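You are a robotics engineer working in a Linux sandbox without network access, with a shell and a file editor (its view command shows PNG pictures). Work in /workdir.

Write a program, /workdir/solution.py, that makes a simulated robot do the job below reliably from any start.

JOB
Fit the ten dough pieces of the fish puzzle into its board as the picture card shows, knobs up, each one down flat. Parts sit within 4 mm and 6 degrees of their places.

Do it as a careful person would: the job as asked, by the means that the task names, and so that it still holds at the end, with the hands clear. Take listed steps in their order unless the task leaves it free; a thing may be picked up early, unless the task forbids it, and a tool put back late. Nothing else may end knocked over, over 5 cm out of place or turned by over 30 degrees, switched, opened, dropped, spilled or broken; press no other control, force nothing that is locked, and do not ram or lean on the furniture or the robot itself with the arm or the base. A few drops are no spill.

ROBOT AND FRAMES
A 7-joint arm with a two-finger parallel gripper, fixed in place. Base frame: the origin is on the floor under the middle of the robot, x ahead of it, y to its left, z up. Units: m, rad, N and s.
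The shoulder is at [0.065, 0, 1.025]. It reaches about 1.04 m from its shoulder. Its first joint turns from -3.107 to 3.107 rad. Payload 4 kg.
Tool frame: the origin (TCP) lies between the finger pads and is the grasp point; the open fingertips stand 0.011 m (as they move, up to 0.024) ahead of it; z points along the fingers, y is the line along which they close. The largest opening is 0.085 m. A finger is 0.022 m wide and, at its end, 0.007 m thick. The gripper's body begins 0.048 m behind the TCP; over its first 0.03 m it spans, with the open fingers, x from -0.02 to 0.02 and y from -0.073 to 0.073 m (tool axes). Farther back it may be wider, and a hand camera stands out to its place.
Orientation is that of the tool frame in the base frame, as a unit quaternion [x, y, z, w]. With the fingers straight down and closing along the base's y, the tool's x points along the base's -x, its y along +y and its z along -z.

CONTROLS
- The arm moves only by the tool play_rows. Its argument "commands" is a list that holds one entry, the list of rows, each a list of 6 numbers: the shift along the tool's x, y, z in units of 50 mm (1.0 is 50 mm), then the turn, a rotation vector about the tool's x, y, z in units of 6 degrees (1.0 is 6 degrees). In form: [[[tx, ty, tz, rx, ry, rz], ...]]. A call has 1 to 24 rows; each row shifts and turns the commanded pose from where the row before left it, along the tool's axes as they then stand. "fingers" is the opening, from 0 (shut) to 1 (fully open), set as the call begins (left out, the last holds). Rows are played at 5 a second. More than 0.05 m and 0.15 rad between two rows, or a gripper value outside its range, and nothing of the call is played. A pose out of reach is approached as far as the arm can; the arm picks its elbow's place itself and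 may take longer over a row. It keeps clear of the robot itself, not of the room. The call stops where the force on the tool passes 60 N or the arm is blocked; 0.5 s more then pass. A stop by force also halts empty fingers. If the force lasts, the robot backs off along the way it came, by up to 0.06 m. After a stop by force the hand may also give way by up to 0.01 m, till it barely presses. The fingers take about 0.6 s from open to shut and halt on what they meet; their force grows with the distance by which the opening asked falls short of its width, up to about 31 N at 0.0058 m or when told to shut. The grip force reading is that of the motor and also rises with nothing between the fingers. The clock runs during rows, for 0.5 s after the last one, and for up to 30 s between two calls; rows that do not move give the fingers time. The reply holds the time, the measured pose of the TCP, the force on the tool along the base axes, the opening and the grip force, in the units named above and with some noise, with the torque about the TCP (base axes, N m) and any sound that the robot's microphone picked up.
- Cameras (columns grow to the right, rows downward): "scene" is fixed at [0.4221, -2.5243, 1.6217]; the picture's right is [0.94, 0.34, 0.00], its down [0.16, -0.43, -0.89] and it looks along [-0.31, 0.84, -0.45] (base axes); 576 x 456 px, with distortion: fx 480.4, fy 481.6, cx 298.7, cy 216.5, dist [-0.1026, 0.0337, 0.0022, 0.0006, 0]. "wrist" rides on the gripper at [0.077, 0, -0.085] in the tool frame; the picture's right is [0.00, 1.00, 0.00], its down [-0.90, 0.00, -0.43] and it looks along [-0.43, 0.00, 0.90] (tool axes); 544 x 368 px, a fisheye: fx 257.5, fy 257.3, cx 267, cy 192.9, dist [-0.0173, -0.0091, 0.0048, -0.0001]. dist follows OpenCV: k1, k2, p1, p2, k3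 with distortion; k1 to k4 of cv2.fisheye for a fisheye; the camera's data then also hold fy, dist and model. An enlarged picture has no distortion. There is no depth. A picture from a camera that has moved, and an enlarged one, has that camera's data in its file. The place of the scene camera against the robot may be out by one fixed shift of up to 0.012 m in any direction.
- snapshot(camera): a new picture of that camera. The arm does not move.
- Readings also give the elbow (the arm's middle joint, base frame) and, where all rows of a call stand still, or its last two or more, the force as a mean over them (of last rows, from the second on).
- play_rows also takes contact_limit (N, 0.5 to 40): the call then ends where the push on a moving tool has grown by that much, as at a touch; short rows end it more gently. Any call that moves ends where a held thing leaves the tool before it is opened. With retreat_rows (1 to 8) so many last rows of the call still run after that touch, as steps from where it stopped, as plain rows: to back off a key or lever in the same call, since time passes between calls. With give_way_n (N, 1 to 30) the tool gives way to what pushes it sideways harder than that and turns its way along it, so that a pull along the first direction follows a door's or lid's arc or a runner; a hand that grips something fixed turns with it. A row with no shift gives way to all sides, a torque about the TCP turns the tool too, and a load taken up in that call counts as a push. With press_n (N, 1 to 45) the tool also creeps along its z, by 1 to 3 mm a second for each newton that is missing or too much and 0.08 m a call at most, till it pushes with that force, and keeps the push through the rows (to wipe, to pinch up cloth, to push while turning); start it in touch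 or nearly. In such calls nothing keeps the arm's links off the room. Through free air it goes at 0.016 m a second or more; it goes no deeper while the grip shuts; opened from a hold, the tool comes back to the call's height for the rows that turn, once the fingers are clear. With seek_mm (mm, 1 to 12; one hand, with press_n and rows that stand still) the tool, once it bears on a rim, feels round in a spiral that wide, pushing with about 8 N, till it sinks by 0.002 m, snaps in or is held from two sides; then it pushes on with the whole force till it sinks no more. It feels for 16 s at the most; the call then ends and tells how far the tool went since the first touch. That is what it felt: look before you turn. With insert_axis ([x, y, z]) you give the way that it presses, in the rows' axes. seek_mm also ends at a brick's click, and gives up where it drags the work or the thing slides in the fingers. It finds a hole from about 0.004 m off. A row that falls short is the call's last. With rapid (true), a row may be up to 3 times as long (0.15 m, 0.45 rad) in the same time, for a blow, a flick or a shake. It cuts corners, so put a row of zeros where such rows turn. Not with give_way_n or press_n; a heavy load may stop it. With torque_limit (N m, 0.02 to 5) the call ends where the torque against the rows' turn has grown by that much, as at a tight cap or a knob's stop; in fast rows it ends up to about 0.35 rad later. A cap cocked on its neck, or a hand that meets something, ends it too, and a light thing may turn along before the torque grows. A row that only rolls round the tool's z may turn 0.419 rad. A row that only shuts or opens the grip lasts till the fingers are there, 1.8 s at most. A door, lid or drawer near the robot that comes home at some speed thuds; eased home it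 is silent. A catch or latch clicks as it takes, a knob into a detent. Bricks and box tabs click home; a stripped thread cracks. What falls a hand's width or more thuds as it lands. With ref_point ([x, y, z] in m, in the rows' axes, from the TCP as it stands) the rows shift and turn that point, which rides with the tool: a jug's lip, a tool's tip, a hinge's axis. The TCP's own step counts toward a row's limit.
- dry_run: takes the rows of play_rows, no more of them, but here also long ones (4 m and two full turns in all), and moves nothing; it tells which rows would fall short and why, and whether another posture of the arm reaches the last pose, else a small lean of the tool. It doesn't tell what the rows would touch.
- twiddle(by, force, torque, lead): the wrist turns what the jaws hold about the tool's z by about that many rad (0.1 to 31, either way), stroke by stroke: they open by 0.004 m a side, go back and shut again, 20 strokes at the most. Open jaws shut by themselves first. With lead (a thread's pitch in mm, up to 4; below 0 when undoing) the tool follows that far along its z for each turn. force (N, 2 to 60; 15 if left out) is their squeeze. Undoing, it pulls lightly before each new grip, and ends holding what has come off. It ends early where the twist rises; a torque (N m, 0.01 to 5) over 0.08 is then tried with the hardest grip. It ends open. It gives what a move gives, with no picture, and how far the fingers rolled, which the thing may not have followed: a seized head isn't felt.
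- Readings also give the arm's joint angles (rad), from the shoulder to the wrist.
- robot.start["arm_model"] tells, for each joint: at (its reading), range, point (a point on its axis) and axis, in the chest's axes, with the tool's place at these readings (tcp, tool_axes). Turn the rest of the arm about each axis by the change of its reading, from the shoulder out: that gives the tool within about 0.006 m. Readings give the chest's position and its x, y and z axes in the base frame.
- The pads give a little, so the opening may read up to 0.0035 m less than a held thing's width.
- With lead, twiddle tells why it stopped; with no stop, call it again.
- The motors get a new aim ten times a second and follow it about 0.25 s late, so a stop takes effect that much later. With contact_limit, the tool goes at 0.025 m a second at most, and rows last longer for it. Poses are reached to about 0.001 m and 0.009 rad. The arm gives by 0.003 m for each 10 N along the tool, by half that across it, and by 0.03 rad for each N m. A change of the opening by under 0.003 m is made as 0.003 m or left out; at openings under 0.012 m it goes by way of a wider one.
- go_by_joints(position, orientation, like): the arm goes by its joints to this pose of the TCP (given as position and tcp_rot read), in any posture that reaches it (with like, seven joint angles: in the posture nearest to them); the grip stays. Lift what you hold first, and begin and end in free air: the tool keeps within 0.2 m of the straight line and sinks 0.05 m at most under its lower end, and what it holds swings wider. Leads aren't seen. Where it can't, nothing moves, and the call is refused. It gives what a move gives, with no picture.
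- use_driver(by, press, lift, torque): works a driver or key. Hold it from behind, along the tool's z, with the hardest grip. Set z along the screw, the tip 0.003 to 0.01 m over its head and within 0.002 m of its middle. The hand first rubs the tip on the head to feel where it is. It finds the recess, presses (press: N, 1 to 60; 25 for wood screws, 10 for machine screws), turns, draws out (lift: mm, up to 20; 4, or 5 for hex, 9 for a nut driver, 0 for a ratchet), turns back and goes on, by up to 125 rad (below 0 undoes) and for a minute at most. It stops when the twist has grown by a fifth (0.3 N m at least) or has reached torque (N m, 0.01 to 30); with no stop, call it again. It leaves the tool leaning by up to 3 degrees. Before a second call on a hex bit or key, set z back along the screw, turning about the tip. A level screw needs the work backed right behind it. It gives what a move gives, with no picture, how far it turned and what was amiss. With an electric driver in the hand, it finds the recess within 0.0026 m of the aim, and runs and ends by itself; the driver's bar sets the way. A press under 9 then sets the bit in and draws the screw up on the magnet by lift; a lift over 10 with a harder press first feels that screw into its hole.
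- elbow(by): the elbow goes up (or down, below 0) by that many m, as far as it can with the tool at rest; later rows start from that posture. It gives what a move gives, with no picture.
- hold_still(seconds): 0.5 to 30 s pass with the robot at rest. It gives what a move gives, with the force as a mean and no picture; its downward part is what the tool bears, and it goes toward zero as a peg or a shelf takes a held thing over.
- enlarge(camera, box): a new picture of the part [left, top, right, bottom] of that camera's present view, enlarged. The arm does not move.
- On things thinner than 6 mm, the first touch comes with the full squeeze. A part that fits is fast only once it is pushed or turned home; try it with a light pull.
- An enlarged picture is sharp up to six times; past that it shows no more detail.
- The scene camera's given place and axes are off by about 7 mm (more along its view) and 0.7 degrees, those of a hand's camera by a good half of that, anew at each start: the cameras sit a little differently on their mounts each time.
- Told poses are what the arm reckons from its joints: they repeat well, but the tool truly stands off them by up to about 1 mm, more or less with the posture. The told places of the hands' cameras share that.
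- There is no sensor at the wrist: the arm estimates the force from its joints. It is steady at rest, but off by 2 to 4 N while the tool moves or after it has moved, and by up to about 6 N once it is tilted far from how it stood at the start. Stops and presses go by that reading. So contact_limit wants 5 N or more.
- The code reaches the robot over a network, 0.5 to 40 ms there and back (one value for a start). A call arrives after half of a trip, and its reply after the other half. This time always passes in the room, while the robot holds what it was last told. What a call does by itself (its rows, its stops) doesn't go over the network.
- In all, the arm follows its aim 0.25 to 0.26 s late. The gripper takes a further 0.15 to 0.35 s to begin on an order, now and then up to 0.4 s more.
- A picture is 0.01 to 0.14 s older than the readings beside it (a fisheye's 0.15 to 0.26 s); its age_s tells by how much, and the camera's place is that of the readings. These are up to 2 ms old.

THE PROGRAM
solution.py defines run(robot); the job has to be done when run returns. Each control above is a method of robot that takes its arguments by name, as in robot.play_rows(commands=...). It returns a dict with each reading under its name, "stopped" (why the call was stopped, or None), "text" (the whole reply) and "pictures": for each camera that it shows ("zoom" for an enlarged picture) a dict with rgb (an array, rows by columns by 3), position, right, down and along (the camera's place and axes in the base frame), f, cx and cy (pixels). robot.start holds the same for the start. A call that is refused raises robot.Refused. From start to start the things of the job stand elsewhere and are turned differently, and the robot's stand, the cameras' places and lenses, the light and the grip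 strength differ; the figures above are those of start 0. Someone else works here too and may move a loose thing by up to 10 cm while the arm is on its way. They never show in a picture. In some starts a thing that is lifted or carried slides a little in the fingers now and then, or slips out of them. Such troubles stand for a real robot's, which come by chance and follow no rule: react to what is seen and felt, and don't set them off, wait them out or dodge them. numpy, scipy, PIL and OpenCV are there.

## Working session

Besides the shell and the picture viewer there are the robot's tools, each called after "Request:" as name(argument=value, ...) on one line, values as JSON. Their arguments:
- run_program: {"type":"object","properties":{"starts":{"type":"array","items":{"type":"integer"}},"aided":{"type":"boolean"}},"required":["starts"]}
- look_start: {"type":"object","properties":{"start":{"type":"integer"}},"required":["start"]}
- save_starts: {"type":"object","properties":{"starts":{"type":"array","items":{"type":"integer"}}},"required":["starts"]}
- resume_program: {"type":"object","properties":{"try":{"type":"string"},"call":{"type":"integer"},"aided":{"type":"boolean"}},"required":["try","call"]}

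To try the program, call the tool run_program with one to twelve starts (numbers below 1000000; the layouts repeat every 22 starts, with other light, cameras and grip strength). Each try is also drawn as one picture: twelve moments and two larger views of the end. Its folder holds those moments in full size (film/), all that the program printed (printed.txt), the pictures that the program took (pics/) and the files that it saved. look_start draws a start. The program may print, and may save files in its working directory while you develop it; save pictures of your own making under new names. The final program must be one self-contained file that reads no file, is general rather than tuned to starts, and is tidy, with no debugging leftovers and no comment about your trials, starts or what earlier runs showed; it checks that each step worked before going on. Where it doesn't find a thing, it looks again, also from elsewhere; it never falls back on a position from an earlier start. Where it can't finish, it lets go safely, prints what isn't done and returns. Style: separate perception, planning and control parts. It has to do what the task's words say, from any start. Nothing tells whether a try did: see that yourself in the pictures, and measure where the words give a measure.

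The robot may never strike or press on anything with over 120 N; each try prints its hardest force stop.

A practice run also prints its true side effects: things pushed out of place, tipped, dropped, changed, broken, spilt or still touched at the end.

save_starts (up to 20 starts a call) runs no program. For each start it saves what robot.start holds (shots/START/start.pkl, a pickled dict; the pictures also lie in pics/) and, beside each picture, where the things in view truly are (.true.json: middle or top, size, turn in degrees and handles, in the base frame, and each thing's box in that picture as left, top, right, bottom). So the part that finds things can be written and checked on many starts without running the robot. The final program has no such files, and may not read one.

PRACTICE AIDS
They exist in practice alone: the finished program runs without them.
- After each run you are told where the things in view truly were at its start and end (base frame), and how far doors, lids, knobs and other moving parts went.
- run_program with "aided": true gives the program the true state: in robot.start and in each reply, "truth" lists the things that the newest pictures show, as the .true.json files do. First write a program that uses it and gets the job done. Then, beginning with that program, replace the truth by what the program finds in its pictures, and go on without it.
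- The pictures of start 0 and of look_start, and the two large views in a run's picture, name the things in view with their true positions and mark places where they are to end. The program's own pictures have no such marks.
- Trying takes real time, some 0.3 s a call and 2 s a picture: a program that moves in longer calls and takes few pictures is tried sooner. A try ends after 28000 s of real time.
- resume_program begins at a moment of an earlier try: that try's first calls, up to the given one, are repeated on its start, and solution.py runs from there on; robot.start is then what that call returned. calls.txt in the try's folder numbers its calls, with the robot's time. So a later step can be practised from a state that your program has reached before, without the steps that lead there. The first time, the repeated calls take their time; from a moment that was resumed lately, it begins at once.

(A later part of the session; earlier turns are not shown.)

Request:
run_program(starts=[0], aided=true)

```text
start 0: the program ran to its end; ended at 17 s after 14 calls; force stops 0; side effects: none; picture: runs/003_start0/film.png
truly, at the start (base frame, m): puzzle board middle [0.47, 0.436, 0.738], turned -43.0 degrees; puzzle piece middle [0.701, 0.204, 0.747], turned -49.0 degrees; puzzle piece middle [0.408, 0.248, 0.747], turned -160.0 degrees; puzzle piece middle [0.459, 0.137, 0.747], turned 34.0 degrees; puzzle piece middle [0.308, 0.74, 0.747], turned 21.0 degrees; puzzle piece middle [0.532, 0.074, 0.747], turned -75.0 degrees; puzzle piece middle [0.222, 0.676, 0.747], turned 166.0 degrees; puzzle piece middle [0.56, 0.203, 0.747], turned 51.0 degrees; puzzle piece middle [0.212, 0.435, 0.747], turned 80.0 degrees; puzzle piece middle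 [0.629, 0.29, 0.747], turned -131.0 degrees; puzzle piece middle [0.089, 0.548, 0.747], turned 162.0 degrees
truly, at the end (base frame, m): puzzle board middle [0.47, 0.436, 0.738], turned -43.0 degrees; puzzle piece middle [0.701, 0.204, 0.747], turned -49.0 degrees; puzzle piece middle [0.408, 0.248, 0.747], turned -160.0 degrees; puzzle piece middle [0.459, 0.137, 0.747], turned 34.0 degrees; puzzle piece middle [0.308, 0.74, 0.747], turned 21.0 degrees; puzzle piece middle [0.532, 0.074, 0.747], turned -75.0 degrees; puzzle piece middle [0.222, 0.676, 0.747], turned 166.0 degrees; puzzle piece middle [0.56, 0.203, 0.747], turned 51.0 degrees; puzzle piece middle [0.212, 0.435, 0.747], turned 80.0 degrees; puzzle piece middle [0.629, 0.29, 0.747], turned -131.0 degrees; puzzle piece middle [0.089, 0.548, 0.747], turned 162.0 degrees
times; it has an f, cx and cy of its own {'position': array([0.3931, 0.3552, 0.9358]), 'right': array([-0.731 ,  0.6823,  0.0036]), 'down': array([0.3502, 0.3707, 0.8602]), 'along': array([ 0.5856,  0.6301, -0.5099]), 'f': 405.7, 'cx': 276.9, 'cy': 365.2, 'age_s': 0.246, 'rgb': (544, 544, 3)}
go [0.3677 0.3263 0.988 ] err [ 0.0005  0.0004 -0.0007] [-0.0061  0.0039  0.0031] [] 0.33
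t: 10.3
position: [0.3682, 0.3267, 0.9873]
tcp_rot: [-0.4, 0.916, -0.002, 0.003]
force: [-0.2, 1.7, 0.3]
torque: [-0.22, -0.02, -0.04]
grip_width: 0.0851
grip_force: 0.0
joint angles: [0.164, 0.613, -1.087, 1.55, 0.559, 1.318, 2.648]
elbow: [0.295, 0.03, 1.3718]
joints allow a turn about the tool's z of: [6.283, -0.873]
chest position: [-0.0001, -0.0, 1.0247]
chest axes: [[1.0, 0.0, 0.0], [0.0, 1.0, -0.0001], [0.0, 0.0001, 1.0]]
go [0.5505 0.1558 0.938 ] err [-0.0004 -0.0001 -0.0002] [-0.0018 -0.0008 -0.004 ] [] 0.44
t: 13.0
position: [0.5501, 0.1557, 0.9378]
tcp_rot: [-0.397, 0.918, -0.001, 0.0]
force: [-0.6, -0.7, 0.2]
torque: [0.13, 0.0, 0.02]
grip_width: 0.0851
grip_force: 0.1
joint angles: [-0.262, 0.866, -1.162, 1.401, 0.794, 1.382, 3.049]
elbow: [0.363, -0.0911, 1.3019]
joints allow a turn about the tool's z of: [6.283, -0.175]
chest position: [-0.0001, -0.0001, 1.0247]
chest axes: [[1.0, 0.0, 0.0], [0.0, 1.0, 0.0], [0.0, 0.0, 1.0]]
zoom [100, 30, 440, 260] 1.09 times; it has an f, cx and cy of its own {'position': array([0.497 , 0.0999, 1.0226]), 'right': array([-0.7285,  0.6851, -0.0021]), 'down': array([0.6183, 0.6587, 0.4288]), 'along': array([ 0.2952,  0.311 , -0.9034]), 'f': 279.6, 'cx': 264.5, 'cy': 358.3, 'age_s': 0.242, 'rgb': (544, 544, 3)}
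go [0.1849 0.4968 0.938 ] err [ 0.0009 -0.0028  0.0023] [0.0018 0.0008 0.0023] [] 0.61
t: 16.9
position: [0.1858, 0.494, 0.9403]
tcp_rot: [-0.4, 0.917, 0.001, 0.0]
force: [-2.8, 1.5, -1.0]
torque: [-0.26, -0.4, -0.14]
grip_width: 0.0851
grip_force: 0.1
joint angles: [0.778, 0.792, -1.042, 1.419, 0.688, 1.316, 2.108]
elbow: [0.2771, 0.201, 1.324]
joints allow a turn about the tool's z of: [6.283, -1.222]
chest position: [-0.0001, -0.0001, 1.0247]
chest axes: [[1.0, 0.0, 0.0], [0.0, 1.0, 0.0], [0.0, 0.0, 1.0]]
zoom [100, 30, 440, 260] 1.09 times; it has an f, cx and cy of its own {'position': array([0.1329, 0.4376, 1.0249]), 'right': array([-0.7327,  0.6806,  0.0028]), 'down': array([0.6148, 0.6602, 0.4315]), 'along': array([ 0.2918,  0.3179, -0.9021]), 'f': 279.6, 'cx': 264.5, 'cy': 358.3, 'age_s': 0.245, 'rgb': (544, 544, 3)}
```

```bash
cd /workdir; ls -R runs/003_start0; cat runs/003_start0/calls.txt | cut -c1-200; head -c 5000 runs/003_start0/printed.txt
```

```text
runs/003_start0:
calls.txt
film
film.png
log.pkl
pics
printed.txt
solution.py

runs/003_start0/film:
00_0s.png
01_0s.png
02_6s.png
03_6s.png
04_6s.png
05_6s.png
06_13s.png
07_13s.png
08_13s.png
09_13s.png
10_17s.png
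11_17s.png

runs/003_start0/pics:
000_scene.json
000_scene.png
000_wrist.json
000_wrist.png
002_wrist.json
002_wrist.png
003_zoom.json
003_zoom.png
005_zoom.json
005_zoom.png
008_zoom.json
008_zoom.png
010_zoom.json
010_zoom.png
014_zoom.json
014_zoom.png
016_zoom.json
016_zoom.png
1 2.9 s play_rows
2 2.9 s snapshot
3 3.0 s enlarge
4 4.7 s play_rows
5 4.7 s enlarge
6 6.3 s play_rows
7 6.3 s enlarge
8 8.6 s play_rows
9 8.6 s enlarge
10 10.3 s play_rows
11 13.0 s play_rows
12 13.0 s enlarge
13 16.9 s play_rows
14 16.9 s enlarge
[{'name': 'puzzle board', 'centre': [0.47, 0.436, 0.738], 'size': [0.3, 0.23, 0.017], 'yaw': -43.0, 'tilt': 0, 'foot_top_z': [0.73, 0.747]}, {'name': 'puzzle piece', 'centre': [0.701, 0.204, 0.747], 'size': [0.062, 0.093, 0.034], 'yaw': -49.0, 'tilt': 0, 'foot_top_z': [0.73, 0.764]}, {'name': 'puzzle piece', 'centre': [0.408, 0.248, 0.747], 'size': [0.056, 0.058, 0.034], 'yaw': -160.0, 'tilt': 0, 'foot_top_z': [0.73, 0.764]}, {'name': 'puzzle piece', 'centre': [0.459, 0.137, 0.747], 'size': [0.056, 0.064, 0.034], 'yaw': 34.0, 'tilt': 0, 'foot_top_z': [0.73, 0.764]}, {'name': 'puzzle piece', 'centre': [0.308, 0.74, 0.747], 'size': [0.056, 0.062, 0.034], 'yaw': 21.0, 'tilt': 0, 'foot_top_z': [0.73, 0.764]}, {'name': 'puzzle piece', 'centre': [0.532, 0.074, 0.747], 'size': [0.056, 0.064, 0.034], 'yaw': -75.0, 'tilt': 0, 'foot_top_z': [0.73, 0.764]}, {'name': 'puzzle piece', 'centre': [0.222, 0.676, 0.747], 'size': [0.047, 0.09, 0.034], 'yaw': 166.0, 'tilt': 0, 'foot_top_z': [0.73, 0.764]}, {'name': 'puzzle piece', 'centre': [0.56, 0.203, 0.747], 'size': [0.05, 0.055, 0.034], 'yaw': 51.0, 'tilt': 0, 'foot_top_z': [0.73, 0.764]}, {'name': 'puzzle piece', 'centre': [0.212, 0.435, 0.747], 'size': [0.044, 0.06, 0.034], 'yaw': 80.0, 'tilt': 0, 'foot_top_z':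 [0.73, 0.764]}, {'name': 'puzzle piece', 'centre': [0.629, 0.29, 0.747], 'size': [0.066, 0.042, 0.034], 'yaw': -131.0, 'tilt': 0, 'foot_top_z': [0.73, 0.764]}, {'name': 'puzzle piece', 'centre': [0.089, 0.548, 0.747], 'size': [0.054, 0.042, 0.034], 'yaw': 162.0, 'tilt': 0, 'foot_top_z': [0.73, 0.764]}]
go [0.3882 0.3482 1.088 ] err [ 0.0004 -0.0004  0.0001] [ 0.0016 -0.0037  0.0023] [] 0.51
t: 2.9
position: [0.3886, 0.3478, 1.0881]
tcp_rot: [-0.4, 0.917, 0.0, -0.002]
force: [-0.3, 1.7, -0.8]
torque: [-0.32, -0.1, -0.11]
grip_width: 0.0851
grip_force: 0.1
joint angles: [0.648, 0.422, -0.271, 1.203, 0.108, 1.534, 3.065]
elbow: [0.2001, 0.0982, 1.4091]
joints allow a turn about the tool's z of: [6.283, 0.0]
chest position: [-0.0001, -0.0001, 1.0247]
chest axes: [[1.0, 0.0, 0.0], [0.0, 1.0, 0.0], [0.0, 0.0, 1.0]]
zoom [150, 100, 400, 270] 1.88 times; it has an f, cx and cy of its own {'position': array([0.3363, 0.2919, 1.1729]), 'right': array([-0.7324,  0.6809,  0.0015]), 'down': array([0.6166, 0.6621, 0.426 ]), 'along': array([ 0.289 ,  0.3129, -0.9047]), 'f': 484.8, 'cx': 251.0, 'cy': 290.8, 'age_s': 0.231, 'rgb': (544, 544, 3)}
go [0.4359 0.3994 0.888 ] err [0.0002 0.0009 0.0001] [-0.0008  0.0018  0.0005] [] 0.31
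t: 4.7
position: [0.4361, 0.4003, 0.8881]
tcp_rot: [-0.399, 0.917, 0.0, 0.001]
force: [-1.8, -0.6, 0.6]
torque: [0.19, -0.2, -0.13]
grip_width: 0.0851
grip_force: 0.1
joint angles: [0.613, 0.738, -0.37, 1.351, 0.278, 1.101, 2.941]
elbow: [0.294, 0.157, 1.338]
joints allow a turn about the tool's z of: [6.283, -0.524]
chest position: [-0.0001, -0.0001, 1.0247]
chest axes: [[1.0, 0.0, 0.0], [0.0, 1.0, 0.0], [0.0, 0.0, 1.0]]
zoom [100, 50, 440, 280] 1.15 times; it has an f, cx and cy of its own {'position': array([0.3832, 0.3442, 0.9728]), 'right': array([-7.308e-01,  6.826e-01, -2.000e-04]), 'down': array([0.6157, 0.6593, 0.4316]), 'along': array([ 0.2948,  0.3153, -0.902 ]), 'f': 295.3, 'cx': 264.6, 'cy': 323.9, 'age_s': 0.246, 'rgb': (544, 544, 3)}
go [0.4836 0.4506 0.888 ] err [ 0.0003 -0.0006  0.0002] [ 0.0031  0.0076 -0.0048] [] 0.29
t: 6.3
position: [0.4839, 0.45, 0.8882]
tcp_rot: [-0.392, 0.908, -0.057, -0.134]
force: [-1.9, 1.8, 0.9]
torque: [-0.23, -0.29, -0.01]
grip_width: 0.0851
grip_force: 0.0
joint angles: [0.75, 1.237, -0.485, 0.316, 0.431, 1.915, 3.054]
elbow: [0.3541, 0.266, 1.165]
joints allow a turn about the tool's z of: [6.283, 0.0]
chest position: [-0.0001, -0.0001, 1.0247]
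chest axes: [[1.0, 0.0, 0.0], [0.0, 1.0, 0.0], [0.0, 0.0, 1.0]]
zoom [100, 50, 440, 280] 1.15 times; it has an f, cx and cy of its own {'position': array([0.4498, 0.4144, 0.9915]), 'right': array([-0.7273,  0.6864,  0.0018]), 'down': array([0.6787, 0.7189, 0.1505]), 'along': array([ 0.102 ,  0.1106, -0.9887]), 'f': 295.3, 'cx': 264.6, 'cy': 323.9, 'age_s': 0.25, 'rgb': (544, 544, 3)}
go [0.47  0.436 0.908] err [-0.0008  0.0001  0.0002] [ 0.0032 -0.0074 -0.0016] [] 0.43
t: 8.6
position: [0.4692, 0.4361, 0.9082]
tcp_rot: [-0.381, 0.877, 0.118, 0.267]
force: [-1.4, -1.5, -1.2]
torque: [0.26, -0.24, -0.16]
grip_width: 0.0851
grip_force: 0.0
joint angles: [0.386, 0.609, -0.628, 1.841, 1.147, 0.372, 2.133]
elbow: [0.2818, 0.0829, 1.3721]
joints allow a turn about the tool's z of: [6.283, -1.047]
chest position: [-0.0001, -0.0001, 1.0247]
chest axes: [[1.0, 0.0, 0.0], [0.0, 1.0, 0.0], [0.0, 0.0, 1.0]]
zoom [130, 50, 400, 250] 1.58 times; it has an f, cx and cy of its own {'position': array([0.3931, 0.3552, 0.9358]), 'right': array([-0.731 ,  0.6823,  0.0036]), 'down': array([0.3502, 0.3707, 0.8602]), 'along': array([ 0.5856,  0.6301, -0.5099]), 'f': 405.7, 'cx': 276.9, 'cy': 365.2, 'age_s': 0.246, 'rgb': (544, 544, 3)}
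go [0.3677 0.3263 0.988 ] err [ 0.0005  0.0004 -0.0007
```

View /workdir/runs/003_start0/film.png

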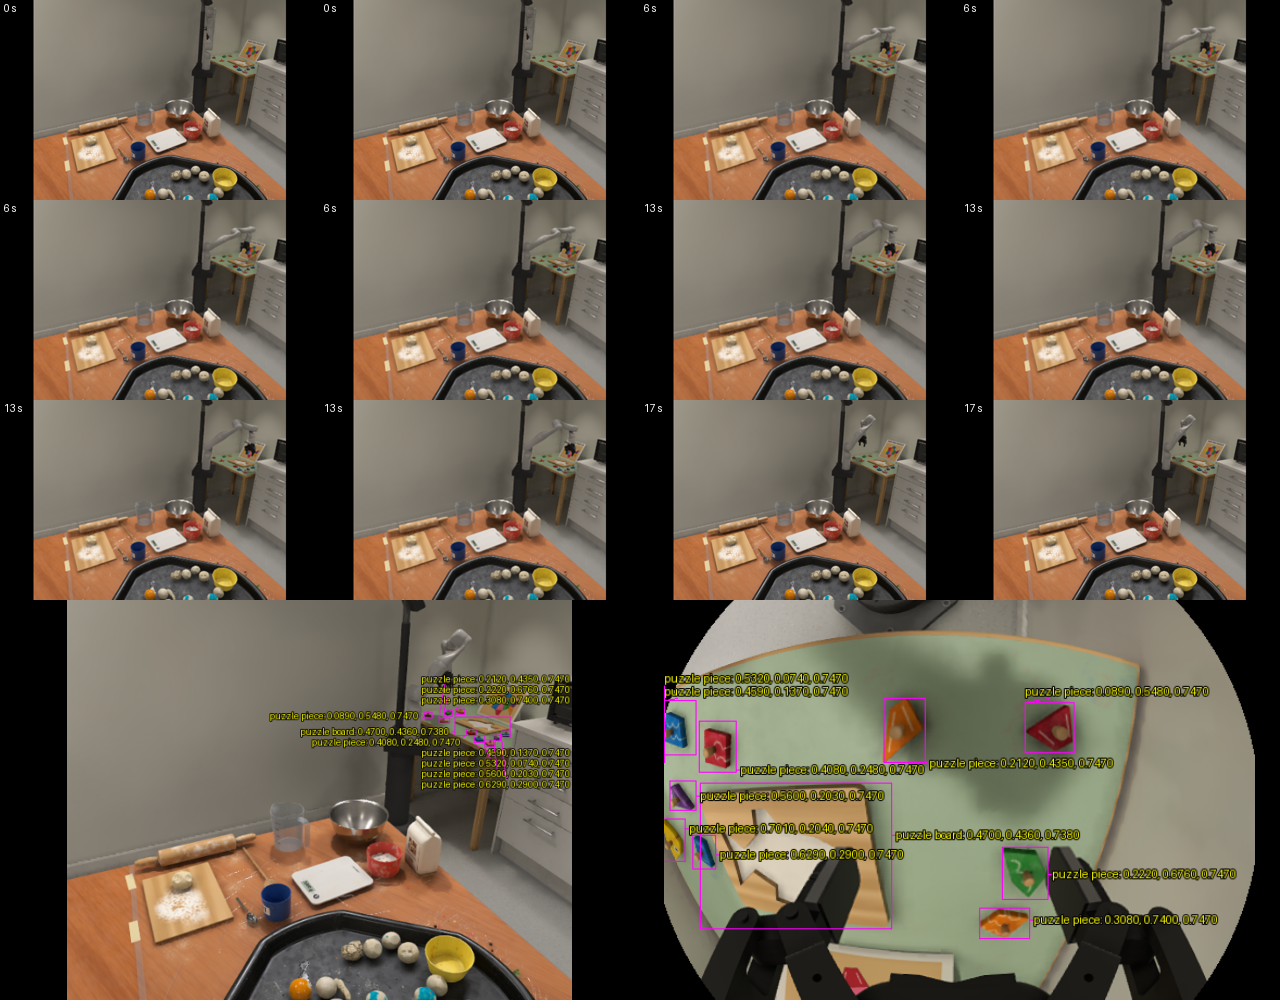

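```bash
cd /workdir; python3 -c "
import cv2,numpy as np
L=[cv2.imread(f'runs/003_start0/pics/{n}_zoom.png') for n in ['003','005','008','010','014','016']]
cv2.imwrite('pics/m.png',np.vstack([np.hstack(L[:3]),np.hstack(L[3:])]))"
```

```text
(no output)
```

View /workdir/pics/m.png

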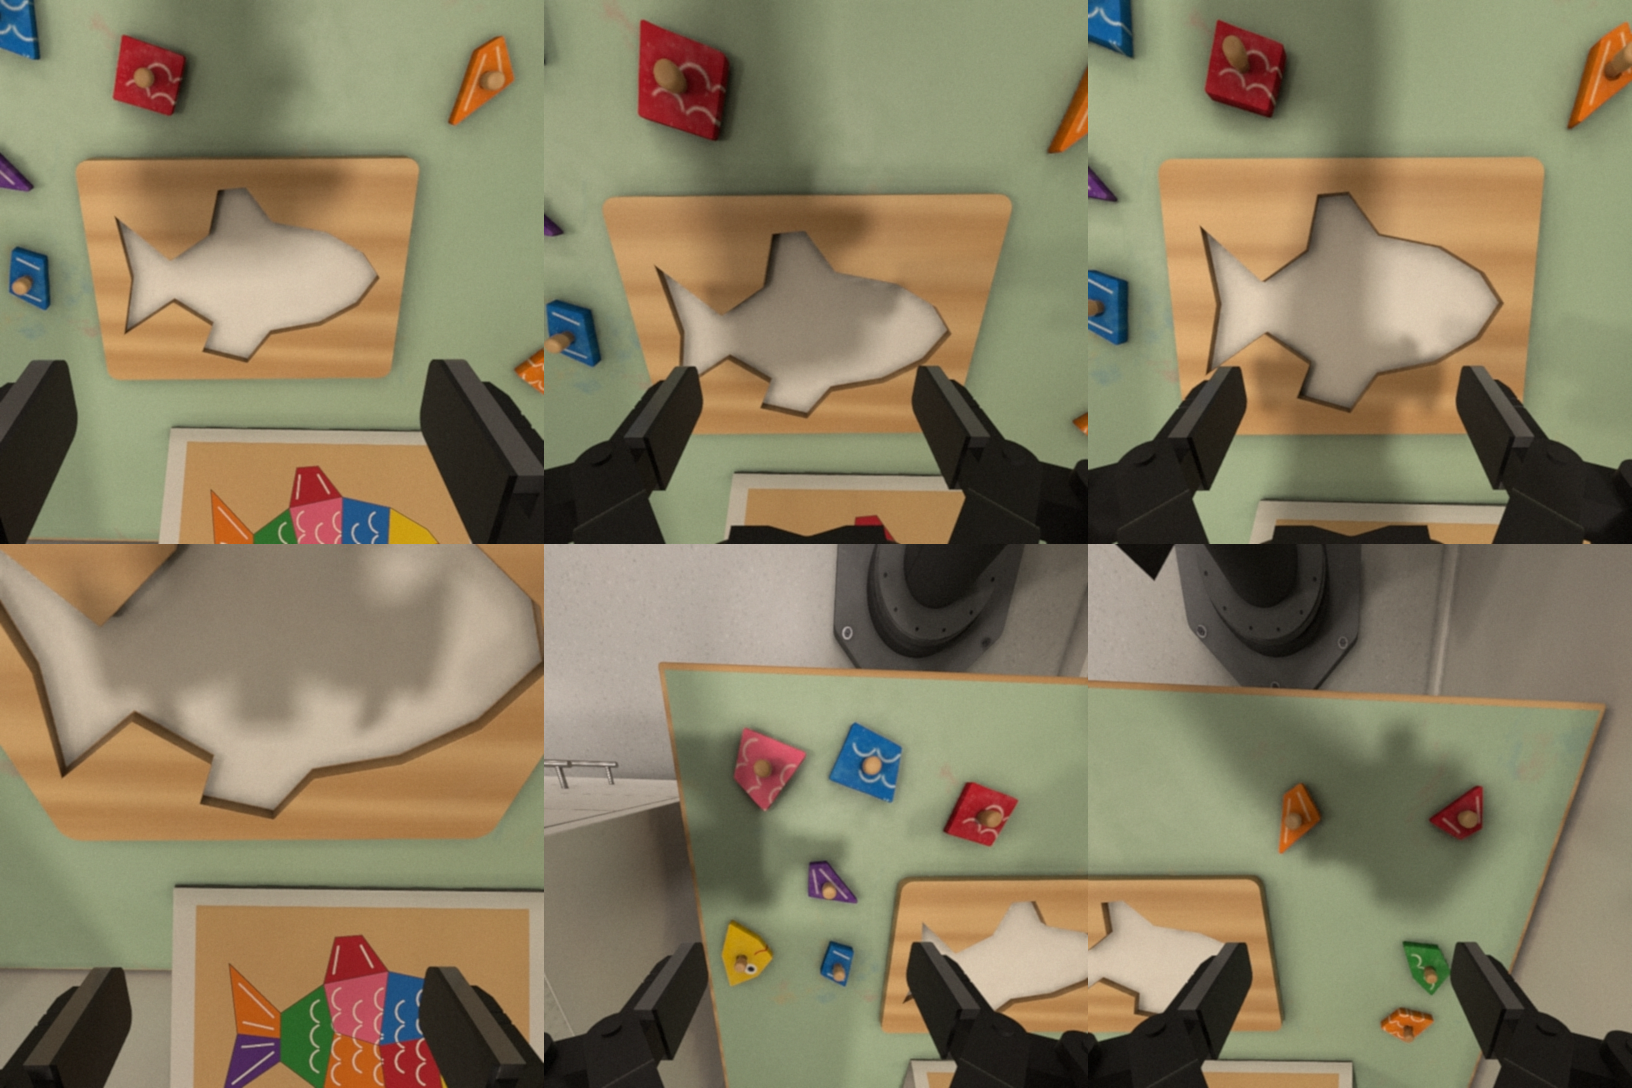

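```bash
mkdir -p /workdir/dev; cd /workdir; cat > dev/lib.py <<'EOF'
import numpy as np, pickle, time
from scipy.spatial.transform import Rotation as Rot
UP=np.array([0,0,1.])
def down(yaw, tilt=0.0):
    x=-np.array([np.cos(yaw),np.sin(yaw),0]); z=np.array([0,0,-1.]); y=np.cross(z,x)
    return Rot.from_matrix(np.c_[x,y,z])*Rot.from_rotvec([0,tilt,0])
def yaw_of(R):
    y=R.apply([0,1,0]); return np.arctan2(y[1],y[0])-np.pi/2
def az(p): return np.arctan2(p[1],p[0]-0.065)
class Dev:
    def __init__(s,robot):
        s.robot=robot; s.r=robot.start; s.log=[]; s.tilt=0.
        s.w=robot.start['pictures']['wrist']
    def pose(s): return np.array(s.r['position']),Rot.from_quat(s.r['tcp_rot'])
    def yaw(s):
        p,R=s.pose(); y=yaw_of(R); ref=s.r['joint angles'][6]-np.pi+az(p)
        return y+2*np.pi*np.round((ref-y)/(2*np.pi))
    def play(s,rows,**kw):
        for k in range(0,len(rows),24):
            s.r=s.robot.play_rows(commands=[[ [float(v) for v in x] for x in rows[k:k+24]]],**kw)
        return s.r
    def go(s,p,yaw,tilt=0.,still=1,step=0.04,**kw):
        p0,R0=s.pose(); y0=s.yaw(); d=np.array(p)-p0
        n=int(max(1,np.ceil(np.linalg.norm(d)/step),np.ceil(np.hypot(yaw-y0,tilt-s.tilt)/0.13)))
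        rows=[];Rp=R0
        for i in range(1,n+1):
            Ri=down(y0+(yaw-y0)*i/n,s.tilt+(tilt-s.tilt)*i/n)
            rows.append(list(Rp.inv().apply(d/n)/0.05)+list(np.degrees((Rp.inv()*Ri).as_rotvec())/6)); Rp=Ri
        s.tilt=tilt
        r=s.play(rows+[[0]*6]*still,**kw)
        p1,R1=s.pose()
        print('go',np.round(p,4),round(np.degrees(yaw)),'err',np.round(1000*(p1-p),1),np.round((Rp.inv()*R1).as_rotvec(),4),'q',r['joint angles'],r['stopped'])
        return r
    def cam(s):
        p,R=s.pose()
        C=p+R.apply([0.077,0,-0.085]); a=np.arctan2(0.43,0.903)
        M=R.as_matrix()@np.array([[0,1,0],[-np.cos(a),0,-np.sin(a)],[-np.sin(a),0,np.cos(a)]]).T
        return C,M
    def fish(s,P):
        C,M=s.cam(); q=(np.atleast_2d(P)-C)@M
        r=np.hypot(q[:,0],q[:,1]); th=np.arctan2(r,q[:,2]); k=s.w['dist']
        td=th*(1+k[0]*th**2+k[1]*th**4+k[2]*th**6+k[3]*th**8)
        return np.c_[s.w['cx']+s.w['f']*td*q[:,0]/r,s.w['cy']+s.w['fy']*td*q[:,1]/r]
    def zoom(s,box,tag='',camera='wrist'):
        box=[int(round(v)) for v in box]
        r=s.robot.enlarge(camera=camera,box=box)
        s.log.append(dict(tag=tag,box=box,pic=r['pictures']['zoom'],position=s.r['position'],tcp_rot=s.r['tcp_rot'],q=s.r['joint angles'],grip=s.r['grip_width'],truth=r.get('truth'),keys=list(r)))
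        print('zoom',tag,box,r['text'][:60],r['pictures']['zoom']['f'])
    def snap(s,tag=''):
        r=s.robot.snapshot(camera='wrist')
        s.log.append(dict(tag=tag,box=None,pic=r['pictures']['wrist'],position=s.r['position'],tcp_rot=s.r['tcp_rot'],q=s.r['joint angles'],grip=s.r['grip_width'],truth=r.get('truth'),keys=list(r)))
    def zoom_at(s,P,rad,tag=''):
        a=np.linspace(0,2*np.pi,16); uv=s.fish(np.array(P)+rad*np.c_[np.cos(a),np.sin(a),0*a])
        lo=np.maximum(uv.min(0),0); hi=np.minimum(uv.max(0),[544,368])
        s.zoom([*lo,*hi],tag)
    def above(s,P,yaw,h,off=0.05,tilt=0.):
        # camera h over P, P lies off ahead of the camera's foot
        C=np.array(P)+h*UP-off*np.array([np.cos(yaw),np.sin(yaw),0])
        return s.go(C-down(yaw,tilt).apply([0.077,0,-0.085]),yaw,tilt,still=3)
    def save(s): pickle.dump(s.log,open('log.pkl','wb'))
EOF
cat > dev/e2.py <<'EOF'
def run(robot):
    D=Dev(robot)
    things=robot.start['truth']
    b=[t for t in things if t['name']=='puzzle board'][0]
    c=np.array(b['centre']); c[2]=0.747; a=np.radians(b['yaw'])
    ex=np.array([np.cos(a),np.sin(a),0]); ey=np.array([-np.sin(a),np.cos(a),0])
    out=a+np.pi/2
    D.go(c-0.15*ey+0.25*UP,out-0.6)
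    D.go(c-0.06*ey+0.25*UP,out-0.3,-0.95,still=3)
    D.snap('card')
    card=c+0.076*ex+0.239*ey; card[2]=0.858
    D.zoom([150,20,420,250],'card')
    D.go(c-0.06*ey+0.25*UP,out-0.6)
    for dy in (-45,-90,-180,-270,-315):
        y=out+np.radians(dy)
        D.above(c,y,0.26,0.05)
        D.zoom_at(c,0.17,f'board{dy}')
        D.above(c,y,0.17,0.04)
        for k in (-0.07,0.0,0.07):
            D.zoom_at(c+k*ex,0.075,f'board{dy}')
        if dy==-90:
            sc=robot.start['pictures']['scene']; p,_=D.pose(); q=p+0.08*UP-sc['position']
            u=sc['cx']+sc['f']*(q@sc['right'])/(q@sc['along'])*0.985; v=sc['cy']+sc['f']*(q@sc['down'])/(q@sc['along'])*0.985
            D.zoom([u-45,v-45,u+45,v+45],'hand','scene')
    # fine positioning
    p=c+0.1*UP
    for i in range(4): D.go(p,out-np.pi/2,still=2)
    for i in range(3):
        r=D.play([[0]*6]*2); print(r['position'],r['tcp_rot'])
    for i in range(6):
        r=D.play([[0.004,0,0,0,0,0],[0]*6]); print('x+0.2',r['position'],r['tcp_rot'])
    for i in range(6):
        r=D.play([[-0.004,0,0,0,0,0],[0]*6]); print('x-0.2',r['position'],r['tcp_rot'])
    for i in range(6):
        r=D.play([[0,0,0,0,0,0.03],[0]*6]); print('rz+0.18',r['position'],r['tcp_rot'])
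    for i,t in enumerate([t for t in things if t['name']=='puzzle piece']):
        P=np.array(t['centre']); P[2]=0.742
        ys=(-60,-180,-300) if i%2==0 else (-300,-180,-60)
        for dy in ys:
            D.above(P,az(P)+np.radians(dy),0.17,0.05)
            D.zoom_at(P,0.058,f'piece{i}')
    D.save()
EOF
cat dev/lib.py dev/e2.py > solution.py
```

```text
(no output)
```

Request:
run_program(starts=[0], aided=true)

```text
start 0: the program ran to its end; ended at 189 s after 123 calls; force stops 0; side effects: none; picture: runs/004_start0/film.png
truly, at the start (base frame, m): puzzle board middle [0.47, 0.436, 0.738], turned -43.0 degrees; puzzle piece middle [0.701, 0.204, 0.747], turned -49.0 degrees; puzzle piece middle [0.408, 0.248, 0.747], turned -160.0 degrees; puzzle piece middle [0.459, 0.137, 0.747], turned 34.0 degrees; puzzle piece middle [0.308, 0.74, 0.747], turned 21.0 degrees; puzzle piece middle [0.532, 0.074, 0.747], turned -75.0 degrees; puzzle piece middle [0.222, 0.676, 0.747], turned 166.0 degrees; puzzle piece middle [0.56, 0.203, 0.747], turned 51.0 degrees; puzzle piece middle [0.212, 0.435, 0.747], turned 80.0 degrees; puzzle piece middle [0.629, 0.29, 0.747], turned -131.0 degrees; puzzle piece middle [0.089, 0.548, 0.747], turned 162.0 degrees
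truly, at the end (base frame, m): puzzle board middle [0.47, 0.436, 0.738], turned -43.0 degrees; puzzle piece middle [0.701, 0.204, 0.747], turned -49.0 degrees; puzzle piece middle [0.408, 0.248, 0.747], turned -160.0 degrees; puzzle piece middle [0.459, 0.137, 0.747], turned 34.0 degrees; puzzle piece middle [0.308, 0.74, 0.747], turned 21.0 degrees; puzzle piece middle [0.532, 0.074, 0.747], turned -75.0 degrees; puzzle piece middle [0.222, 0.676, 0.747], turned 166.0 degrees; puzzle piece middle [0.56, 0.203, 0.747], turned 51.0 degrees; puzzle piece middle [0.212, 0.435, 0.747], turned 80.0 degrees; puzzle piece middle [0.629, 0.29, 0.747], turned -131.0 degrees; puzzle piece middle [0.089, 0.548, 0.747], turned 162.0 degrees
truly, parts that move: top drawer slides from 0 (shut) to 475 (open) mm: 0 at the start, 0 to 0 on the way, 0 at the end; mini oven door turns from 0 (shut) to 88 (open) degrees: -0 at the start, -0 to -0 on the way, -0 at the end; second drawer slides from 0 (shut) to 475 (open) mm: 0 at the start, 0 to 0 on the way, 0 at the end
7, 0.97, 1.922] None
zoom piece6 [189, 67, 349, 222] 2.98 times; it has an f, cx and cy of its own 768.6
go [0.535  0.1928 0.827 ] -158 err [ 0.6 -0.1  1. ] [0.0032 0.0047 0.0007] q [0.511, 0.714, 0.213, 1.58, -0.188, 0.864, 0.162] None
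zoom piece6 [187, 69, 347, 224] 3.00 times; it has an f, cx and cy of its own 771.4
go [0.5636 0.2298 0.827 ] -278 err [-0.  -0.1 -1.9] [0.0002 0.0028 0.0029] q [0.834, 0.895, 0.766, 1.426, -0.654, 1.087, -1.655] None
zoom piece6 [186, 67, 348, 225] 2.94 times; it has an f, cx and cy of its own 758.1
go [0.1942 0.4553 0.827 ] -229 err [-0.5  0.2  1. ] [-0.0008 -0.0018  0.0018] q [1.658, 0.7, 0.588, 1.73, -0.492, 0.862, -1.703] None
zoom piece7 [187, 66, 347, 222] 2.98 times; it has an f, cx and cy of its own 766.9
go [0.2034 0.4094 0.827 ] -109 err [0.3 0.3 0.2] [-0.0021 -0.004   0.0023] q [1.237, 0.583, 0.01, 1.854, -0.007, 0.709, 0.017] None
zoom piece7 [186, 67, 347, 223] 2.96 times; it has an f, cx and cy of its own 763.0
go [0.2385 0.4403 0.827 ] 11 err [ 0.2 -0.2 -0.3] [-0.006  -0.0006 -0.0046] q [0.834, 0.726, -0.55, 1.705, 0.48, 0.843, 1.749] None
zoom piece7 [186, 67, 347, 223] 2.96 times; it has an f, cx and cy of its own 763.0
go [0.6517 0.2754 0.827 ] -33 err [-0.2 -0.9  0. ] [ 0.0025  0.0014 -0.0028] q [0.29, 1.054, -0.394, 0.895, 0.36, 1.25, 1.962] None
zoom piece8 [187, 67, 350, 223] 2.92 times; it has an f, cx and cy of its own 752.7
go [0.605  0.2777 0.827 ] -153 err [ 0.1  0.3 -0.1] [-0.0029  0.0034  0.0068] q [0.513, 0.909, 0.087, 1.145, -0.073, 1.086, 0.045] None
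zoom piece8 [186, 68, 348, 224] 2.95 times; it has an f, cx and cy of its own 759.2
go [0.6303 0.317  0.827 ] -273 err [-0.2  0.5 -0.9] [-0.0014  0.0014 -0.0006] q [0.705, 1.051, 0.531, 0.922, -0.476, 1.274, -1.887] None
zoom piece8 [185, 67, 348, 224] 2.93 times; it has an f, cx and cy of its own 753.2
go [0.0662 0.5625 0.827 ] -213 err [-0.7 -0.5  1.7] [ 0.0006  0.0019 -0.0042] q [1.744, 0.819, 0.339, 1.379, -0.29, 0.995, -1.911] None
zoom piece9 [185, 68, 347, 223] 2.95 times; it has an f, cx and cy of its own 759.7
go [0.0878 0.521  0.827 ] -93 err [0.4 0.1 0.4] [-0.0014  0.0014  0.0043] q [1.381, 0.747, -0.225, 1.531, 0.199, 0.887, -0.15] None
zoom piece9 [185, 69, 348, 224] 2.93 times; it has an f, cx and cy of its own 755.4
go [0.113  0.5605 0.827 ] 27 err [-0.4  0.   0.3] [-0.0005  0.0019 -0.0009] q [1.101, 0.946, -0.747, 1.347, 0.663, 1.105, 1.686] None
zoom piece9 [185, 69, 348, 224] 2.93 times; it has an f, cx and cy of its own 755.4
```

```bash
cd /workdir; grep -v '^zoom' runs/004_start0/printed.txt | head -50 | cut -c1-170; python3 -c "
import pickle,cv2,numpy as np
L=pickle.load(open('runs/004_start0/log.pkl','rb'))
print(L[3]['keys'], L[3]['position'], L[3]['pic']['position'], L[3]['pic']['right'])
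g=lambda t:[l['pic']['rgb'] for l in L if l['tag']==t]
c=g('card'); h=g('hand')
print(h[0].shape)
m=np.hstack([cv2.resize(c[1],(900,900),interpolation=cv2.INTER_CUBIC),cv2.resize(h[0],(700,700)).repeat(1,0).tolist() and np.vstack([cv2.resize(h[0],(700,700)),np.zeros((200,700,3),np.uint8)])])
cv2.imwrite('pics/m.png',m[...,::-1])
P=[g(f'piece{i}')[k] for i in range(10) for k in (1,)]+[g('piece0')[0],g('piece4')[0]]
cv2.imwrite('pics/m2.png',np.vstack([np.hstack([cv2.resize(p[40:500,40:500],(400,400),interpolation=cv2.INTER_AREA) for p in P[r*4:r*4+4]]) for r in range(3)])[...,::-1])
"
```

```text
go [0.3677 0.3263 0.997 ] 13 err [ 0.1 -0.2 -0.8] [-0.0044  0.0035 -0.0001] q [0.852, 0.375, 0.063, 1.557, -0.03, 1.213, 2.578] None
go [0.4291 0.3921 0.997 ] 30 err [-0.3  0.4  0.6] [ 0.0038 -0.0006 -0.0049] q [1.468, 0.3, 0.503, 2.225, 2.187, 0.351, 0.531] None
go [0.4291 0.3921 0.997 ] 13 err [ 0.2 -0.1 -0.2] [-0.008  -0.0009 -0.0021] q [0.293, 0.864, -1.22, 1.19, 0.794, 1.562, 2.012] None
go [0.497  0.4369 0.922 ] 2 err [ 0.2 -1.1 -0.8] [0.008  0.0021 0.0009] q [0.422, 1.059, -1.1, 0.942, 0.892, 1.546, 1.948] None
go [0.507  0.4373 0.832 ] 2 err [ 0.5 -0.3  0.5] [-0.0039 -0.0041  0.0029] q [0.398, 1.155, -1.04, 1.045, 0.939, 1.367, 1.913] None
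go [0.4897 0.4176 0.922 ] -43 err [0.4 0.7 0.3] [ 0.003  -0.0033 -0.0051] q [0.4, 0.974, -0.967, 1.04, 0.759, 1.456, 1.197] None
go [0.4971 0.4108 0.832 ] -43 err [-1.1  0.  -0. ] [0.0033 0.003  0.0031] q [0.363, 1.073, -0.932, 1.169, 0.826, 1.272, 1.141] None
go [0.4516 0.4163 0.922 ] -133 err [ 0.2 -0.4 -0.3] [-0.0034  0.0029 -0.0023] q [0.506, 0.808, -0.644, 1.197, 0.475, 1.279, -0.307] None
go [0.4448 0.4089 0.832 ] -133 err [ 0.3  0.1 -0.7] [ 0.0055  0.0024 -0.0005] q [0.492, 0.895, -0.62, 1.354, 0.541, 1.059, -0.374] None
go [0.4503 0.4544 0.922 ] -223 err [-0.3  0.3  0.9] [0.0015 0.0037 0.0057] q [0.747, 0.803, -0.255, 1.068, 0.194, 1.29, -1.735] None
go [0.4429 0.4612 0.832 ] -223 err [-0.4 -0.7 -0. ] [-0.0045 -0.0004 -0.0014] q [0.752, 0.901, -0.258, 1.187, 0.227, 1.086, -1.77] None
go [0.4691 0.463  0.922 ] -268 err [0.  0.8 0.5] [ 0.0029 -0.0056  0.001 ] q [0.819, 0.836, -0.063, 0.977, 0.049, 1.323, -2.409] None
go [0.4687 0.473  0.832 ] -268 err [-0.8 -0.6 -0.5] [-0.0015  0.0042  0.001 ] q [0.838, 0.942, -0.045, 1.059, 0.044, 1.145, -2.419] None
go [0.47  0.436 0.847] -43 err [ 0.4 -0.3 -0.1] [ 0.0007  0.0019 -0.0051] q [0.424, 1.051, -0.934, 1.161, 0.81, 1.292, 1.098] None
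go [0.47  0.436 0.847] -43 err [ 0.2  0.6 -0.2] [0.0007 0.0019 0.0031] q [0.428, 1.051, -0.932, 1.159, 0.808, 1.292, 1.089] None
go [0.47  0.436 0.847] -43 err [ 0.7 -0.3  0.1] [0.0007 0.0019 0.0031] q [0.424, 1.049, -0.932, 1.161, 0.808, 1.292, 1.091] None
go [0.47  0.436 0.847] -43 err [-0.5 -0.7  0.2] [ 0.0007  0.0019 -0.0051] q [0.424, 1.049, -0.934, 1.164, 0.81, 1.29, 1.096] None
[0.4695, 0.4353, 0.8471] [0.364, 0.931, 0.0, -0.001]
[0.4695, 0.4353, 0.8471] [0.364, 0.931, 0.0, -0.001]
[0.4695, 0.4353, 0.8471] [0.364, 0.931, 0.0, -0.001]
x+0.2 [0.4693, 0.4361, 0.8471] [0.364, 0.931, 0.0, -0.001]
x+0.2 [0.4693, 0.436, 0.847] [0.364, 0.931, 0.0, -0.001]
x+0.2 [0.4693, 0.4361, 0.8471] [0.364, 0.931, 0.0, -0.001]
x+0.2 [0.4693, 0.4361, 0.847] [0.364, 0.931, 0.0, -0.001]
x+0.2 [0.4693, 0.4361, 0.847] [0.364, 0.931, 0.0, -0.001]
x+0.2 [0.4685, 0.4359, 0.8473] [0.364, 0.931, 0.0, -0.001]
x-0.2 [0.4685, 0.4359, 0.8472] [0.364, 0.931, 0.0, -0.001]
x-0.2 [0.4685, 0.4359, 0.8472] [0.364, 0.931, 0.0, -0.001]
x-0.2 [0.4685, 0.4359, 0.8472] [0.364, 0.931, 0.0, -0.001]
x-0.2 [0.4692, 0.4363, 0.847] [0.364, 0.931, 0.0, -0.001]
x-0.2 [0.4692, 0.4363, 0.8471] [0.364, 0.931, 0.0, -0.001]
x-0.2 [0.4693, 0.4363, 0.8471] [0.364, 0.931, 0.0, -0.001]
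rz+0.18 [0.4693, 0.4363, 0.8471] [0.364, 0.931, 0.0, -0.001]
rz+0.18 [0.4699, 0.4351, 0.8473] [0.369, 0.929, 0.0, -0.001]
rz+0.18 [0.4698, 0.4352, 0.8473] [0.369, 0.929, 0.0, -0.001]
rz+0.18 [0.4698, 0.4352, 0.8473] [0.369, 0.929, 0.0, -0.001]
rz+0.18 [0.4698, 0.4352, 0.8473] [0.372, 0.928, 0.0, -0.001]
rz+0.18 [0.4698, 0.4352, 0.8473] [0.373, 0.928, 0.0, -0.001]
go [0.721  0.1859 0.827 ] -42 err [-0.6  0.4  1.6] [-0.0014 -0.0037  0.0016] q [0.061, 1.241, -0.899, 0.654, 0.843, 1.464, 1.841] None
go [0.6753 0.1958 0.827 ] -162 err [ 0.  -0.6  0.5] [ 0.002   0.0003 -0.0028] q [0.079, 1.079, -0.623, 0.935, 0.567, 1.271, -0.278] None
go [0.7067 0.2304 0.827 ] -282 err [-0.2  0.5 -0. ] [-0.0025  0.0031 -0.0022] q [0.286, 1.14, -0.202, 0.656, 0.19, 1.36, -2.194] None
go [0.4052 0.2749 0.827 ] -264 err [ 0.3  0.8 -2. ] [0.0055 0.0031 0.0062] q [0.473, 0.621, -0.297, 1.827, 0.267, 0.728, -2.393] None
go [0.3861 0.2322 0.827 ] -144 err [-0.1  0.  -0.3] [0.0026 0.005  0.0021] q [0.03, 0.721, -0.88, 1.955, 0.759, 0.829, -0.709] None
go [0.4326 0.237  0.827 ] -24 err [-0.1  0.3 -0.7] [ 0.0004  0.002  -0.0021] q [-0.14, 1.061, -1.306, 1.805, 1.105, 1.227, 1.21] None
go [0.4794 0.1193 0.827 ] -41 err [ 0.3 -0.   0.7] [ 0.0019 -0.0007 -0.0039] q [-0.431, 1.035, -1.288, 1.822, 1.089, 1.206, 1.21] None
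go [0.4335 0.1281 0.827 ] -161 err [ 0.3 -0.   0.6] [-0.0036 -0.0026 -0.0009] q [-0.25, 0.707, -0.866, 1.963, 0.744, 0.826, -0.702] None
go [0.4641 0.1635 0.827 ] -281 err [-0.5 -0.2  1.1] [ 0.0025 -0.0031  0.0008] q [0.178, 0.604, -0.293, 1.85, 0.251, 0.719, -2.374] None
go [0.29   0.7601 0.827 ] -228 err [ 20.2 -76.   -1.1] [ 0.0012 -0.0071  0.1133] q [1.211, 1.408, -0.332, 0.042, 0.325, 1.688, -2.182] None
go [0.2996 0.7143 0.827 ] -108 err [  8.8 -28.5  -0.2] [-0.002   0.0187  1.8856] q [1.225, 1.408, -0.091, 0.028, 0.103, 1.696, -1.859] None
go [0.3344 0.7455 0.827 ] 12 err [-29.3 -74.4  -1.5] [1.1000e-03 1.8000e-02 2.9491e+00] q [1.189, 1.251, -0.157, 0.401, 0.141, 1.485, -0.852] None
['stopped', 'text', '1.71 times; it has an f, cx and cy of its own', 'truth', 'pictures'] [0.5075, 0.437, 0.8325] [0.43   0.4343 0.9168] [-0.0328  0.9995  0.0029]
(454, 576, 3)
```

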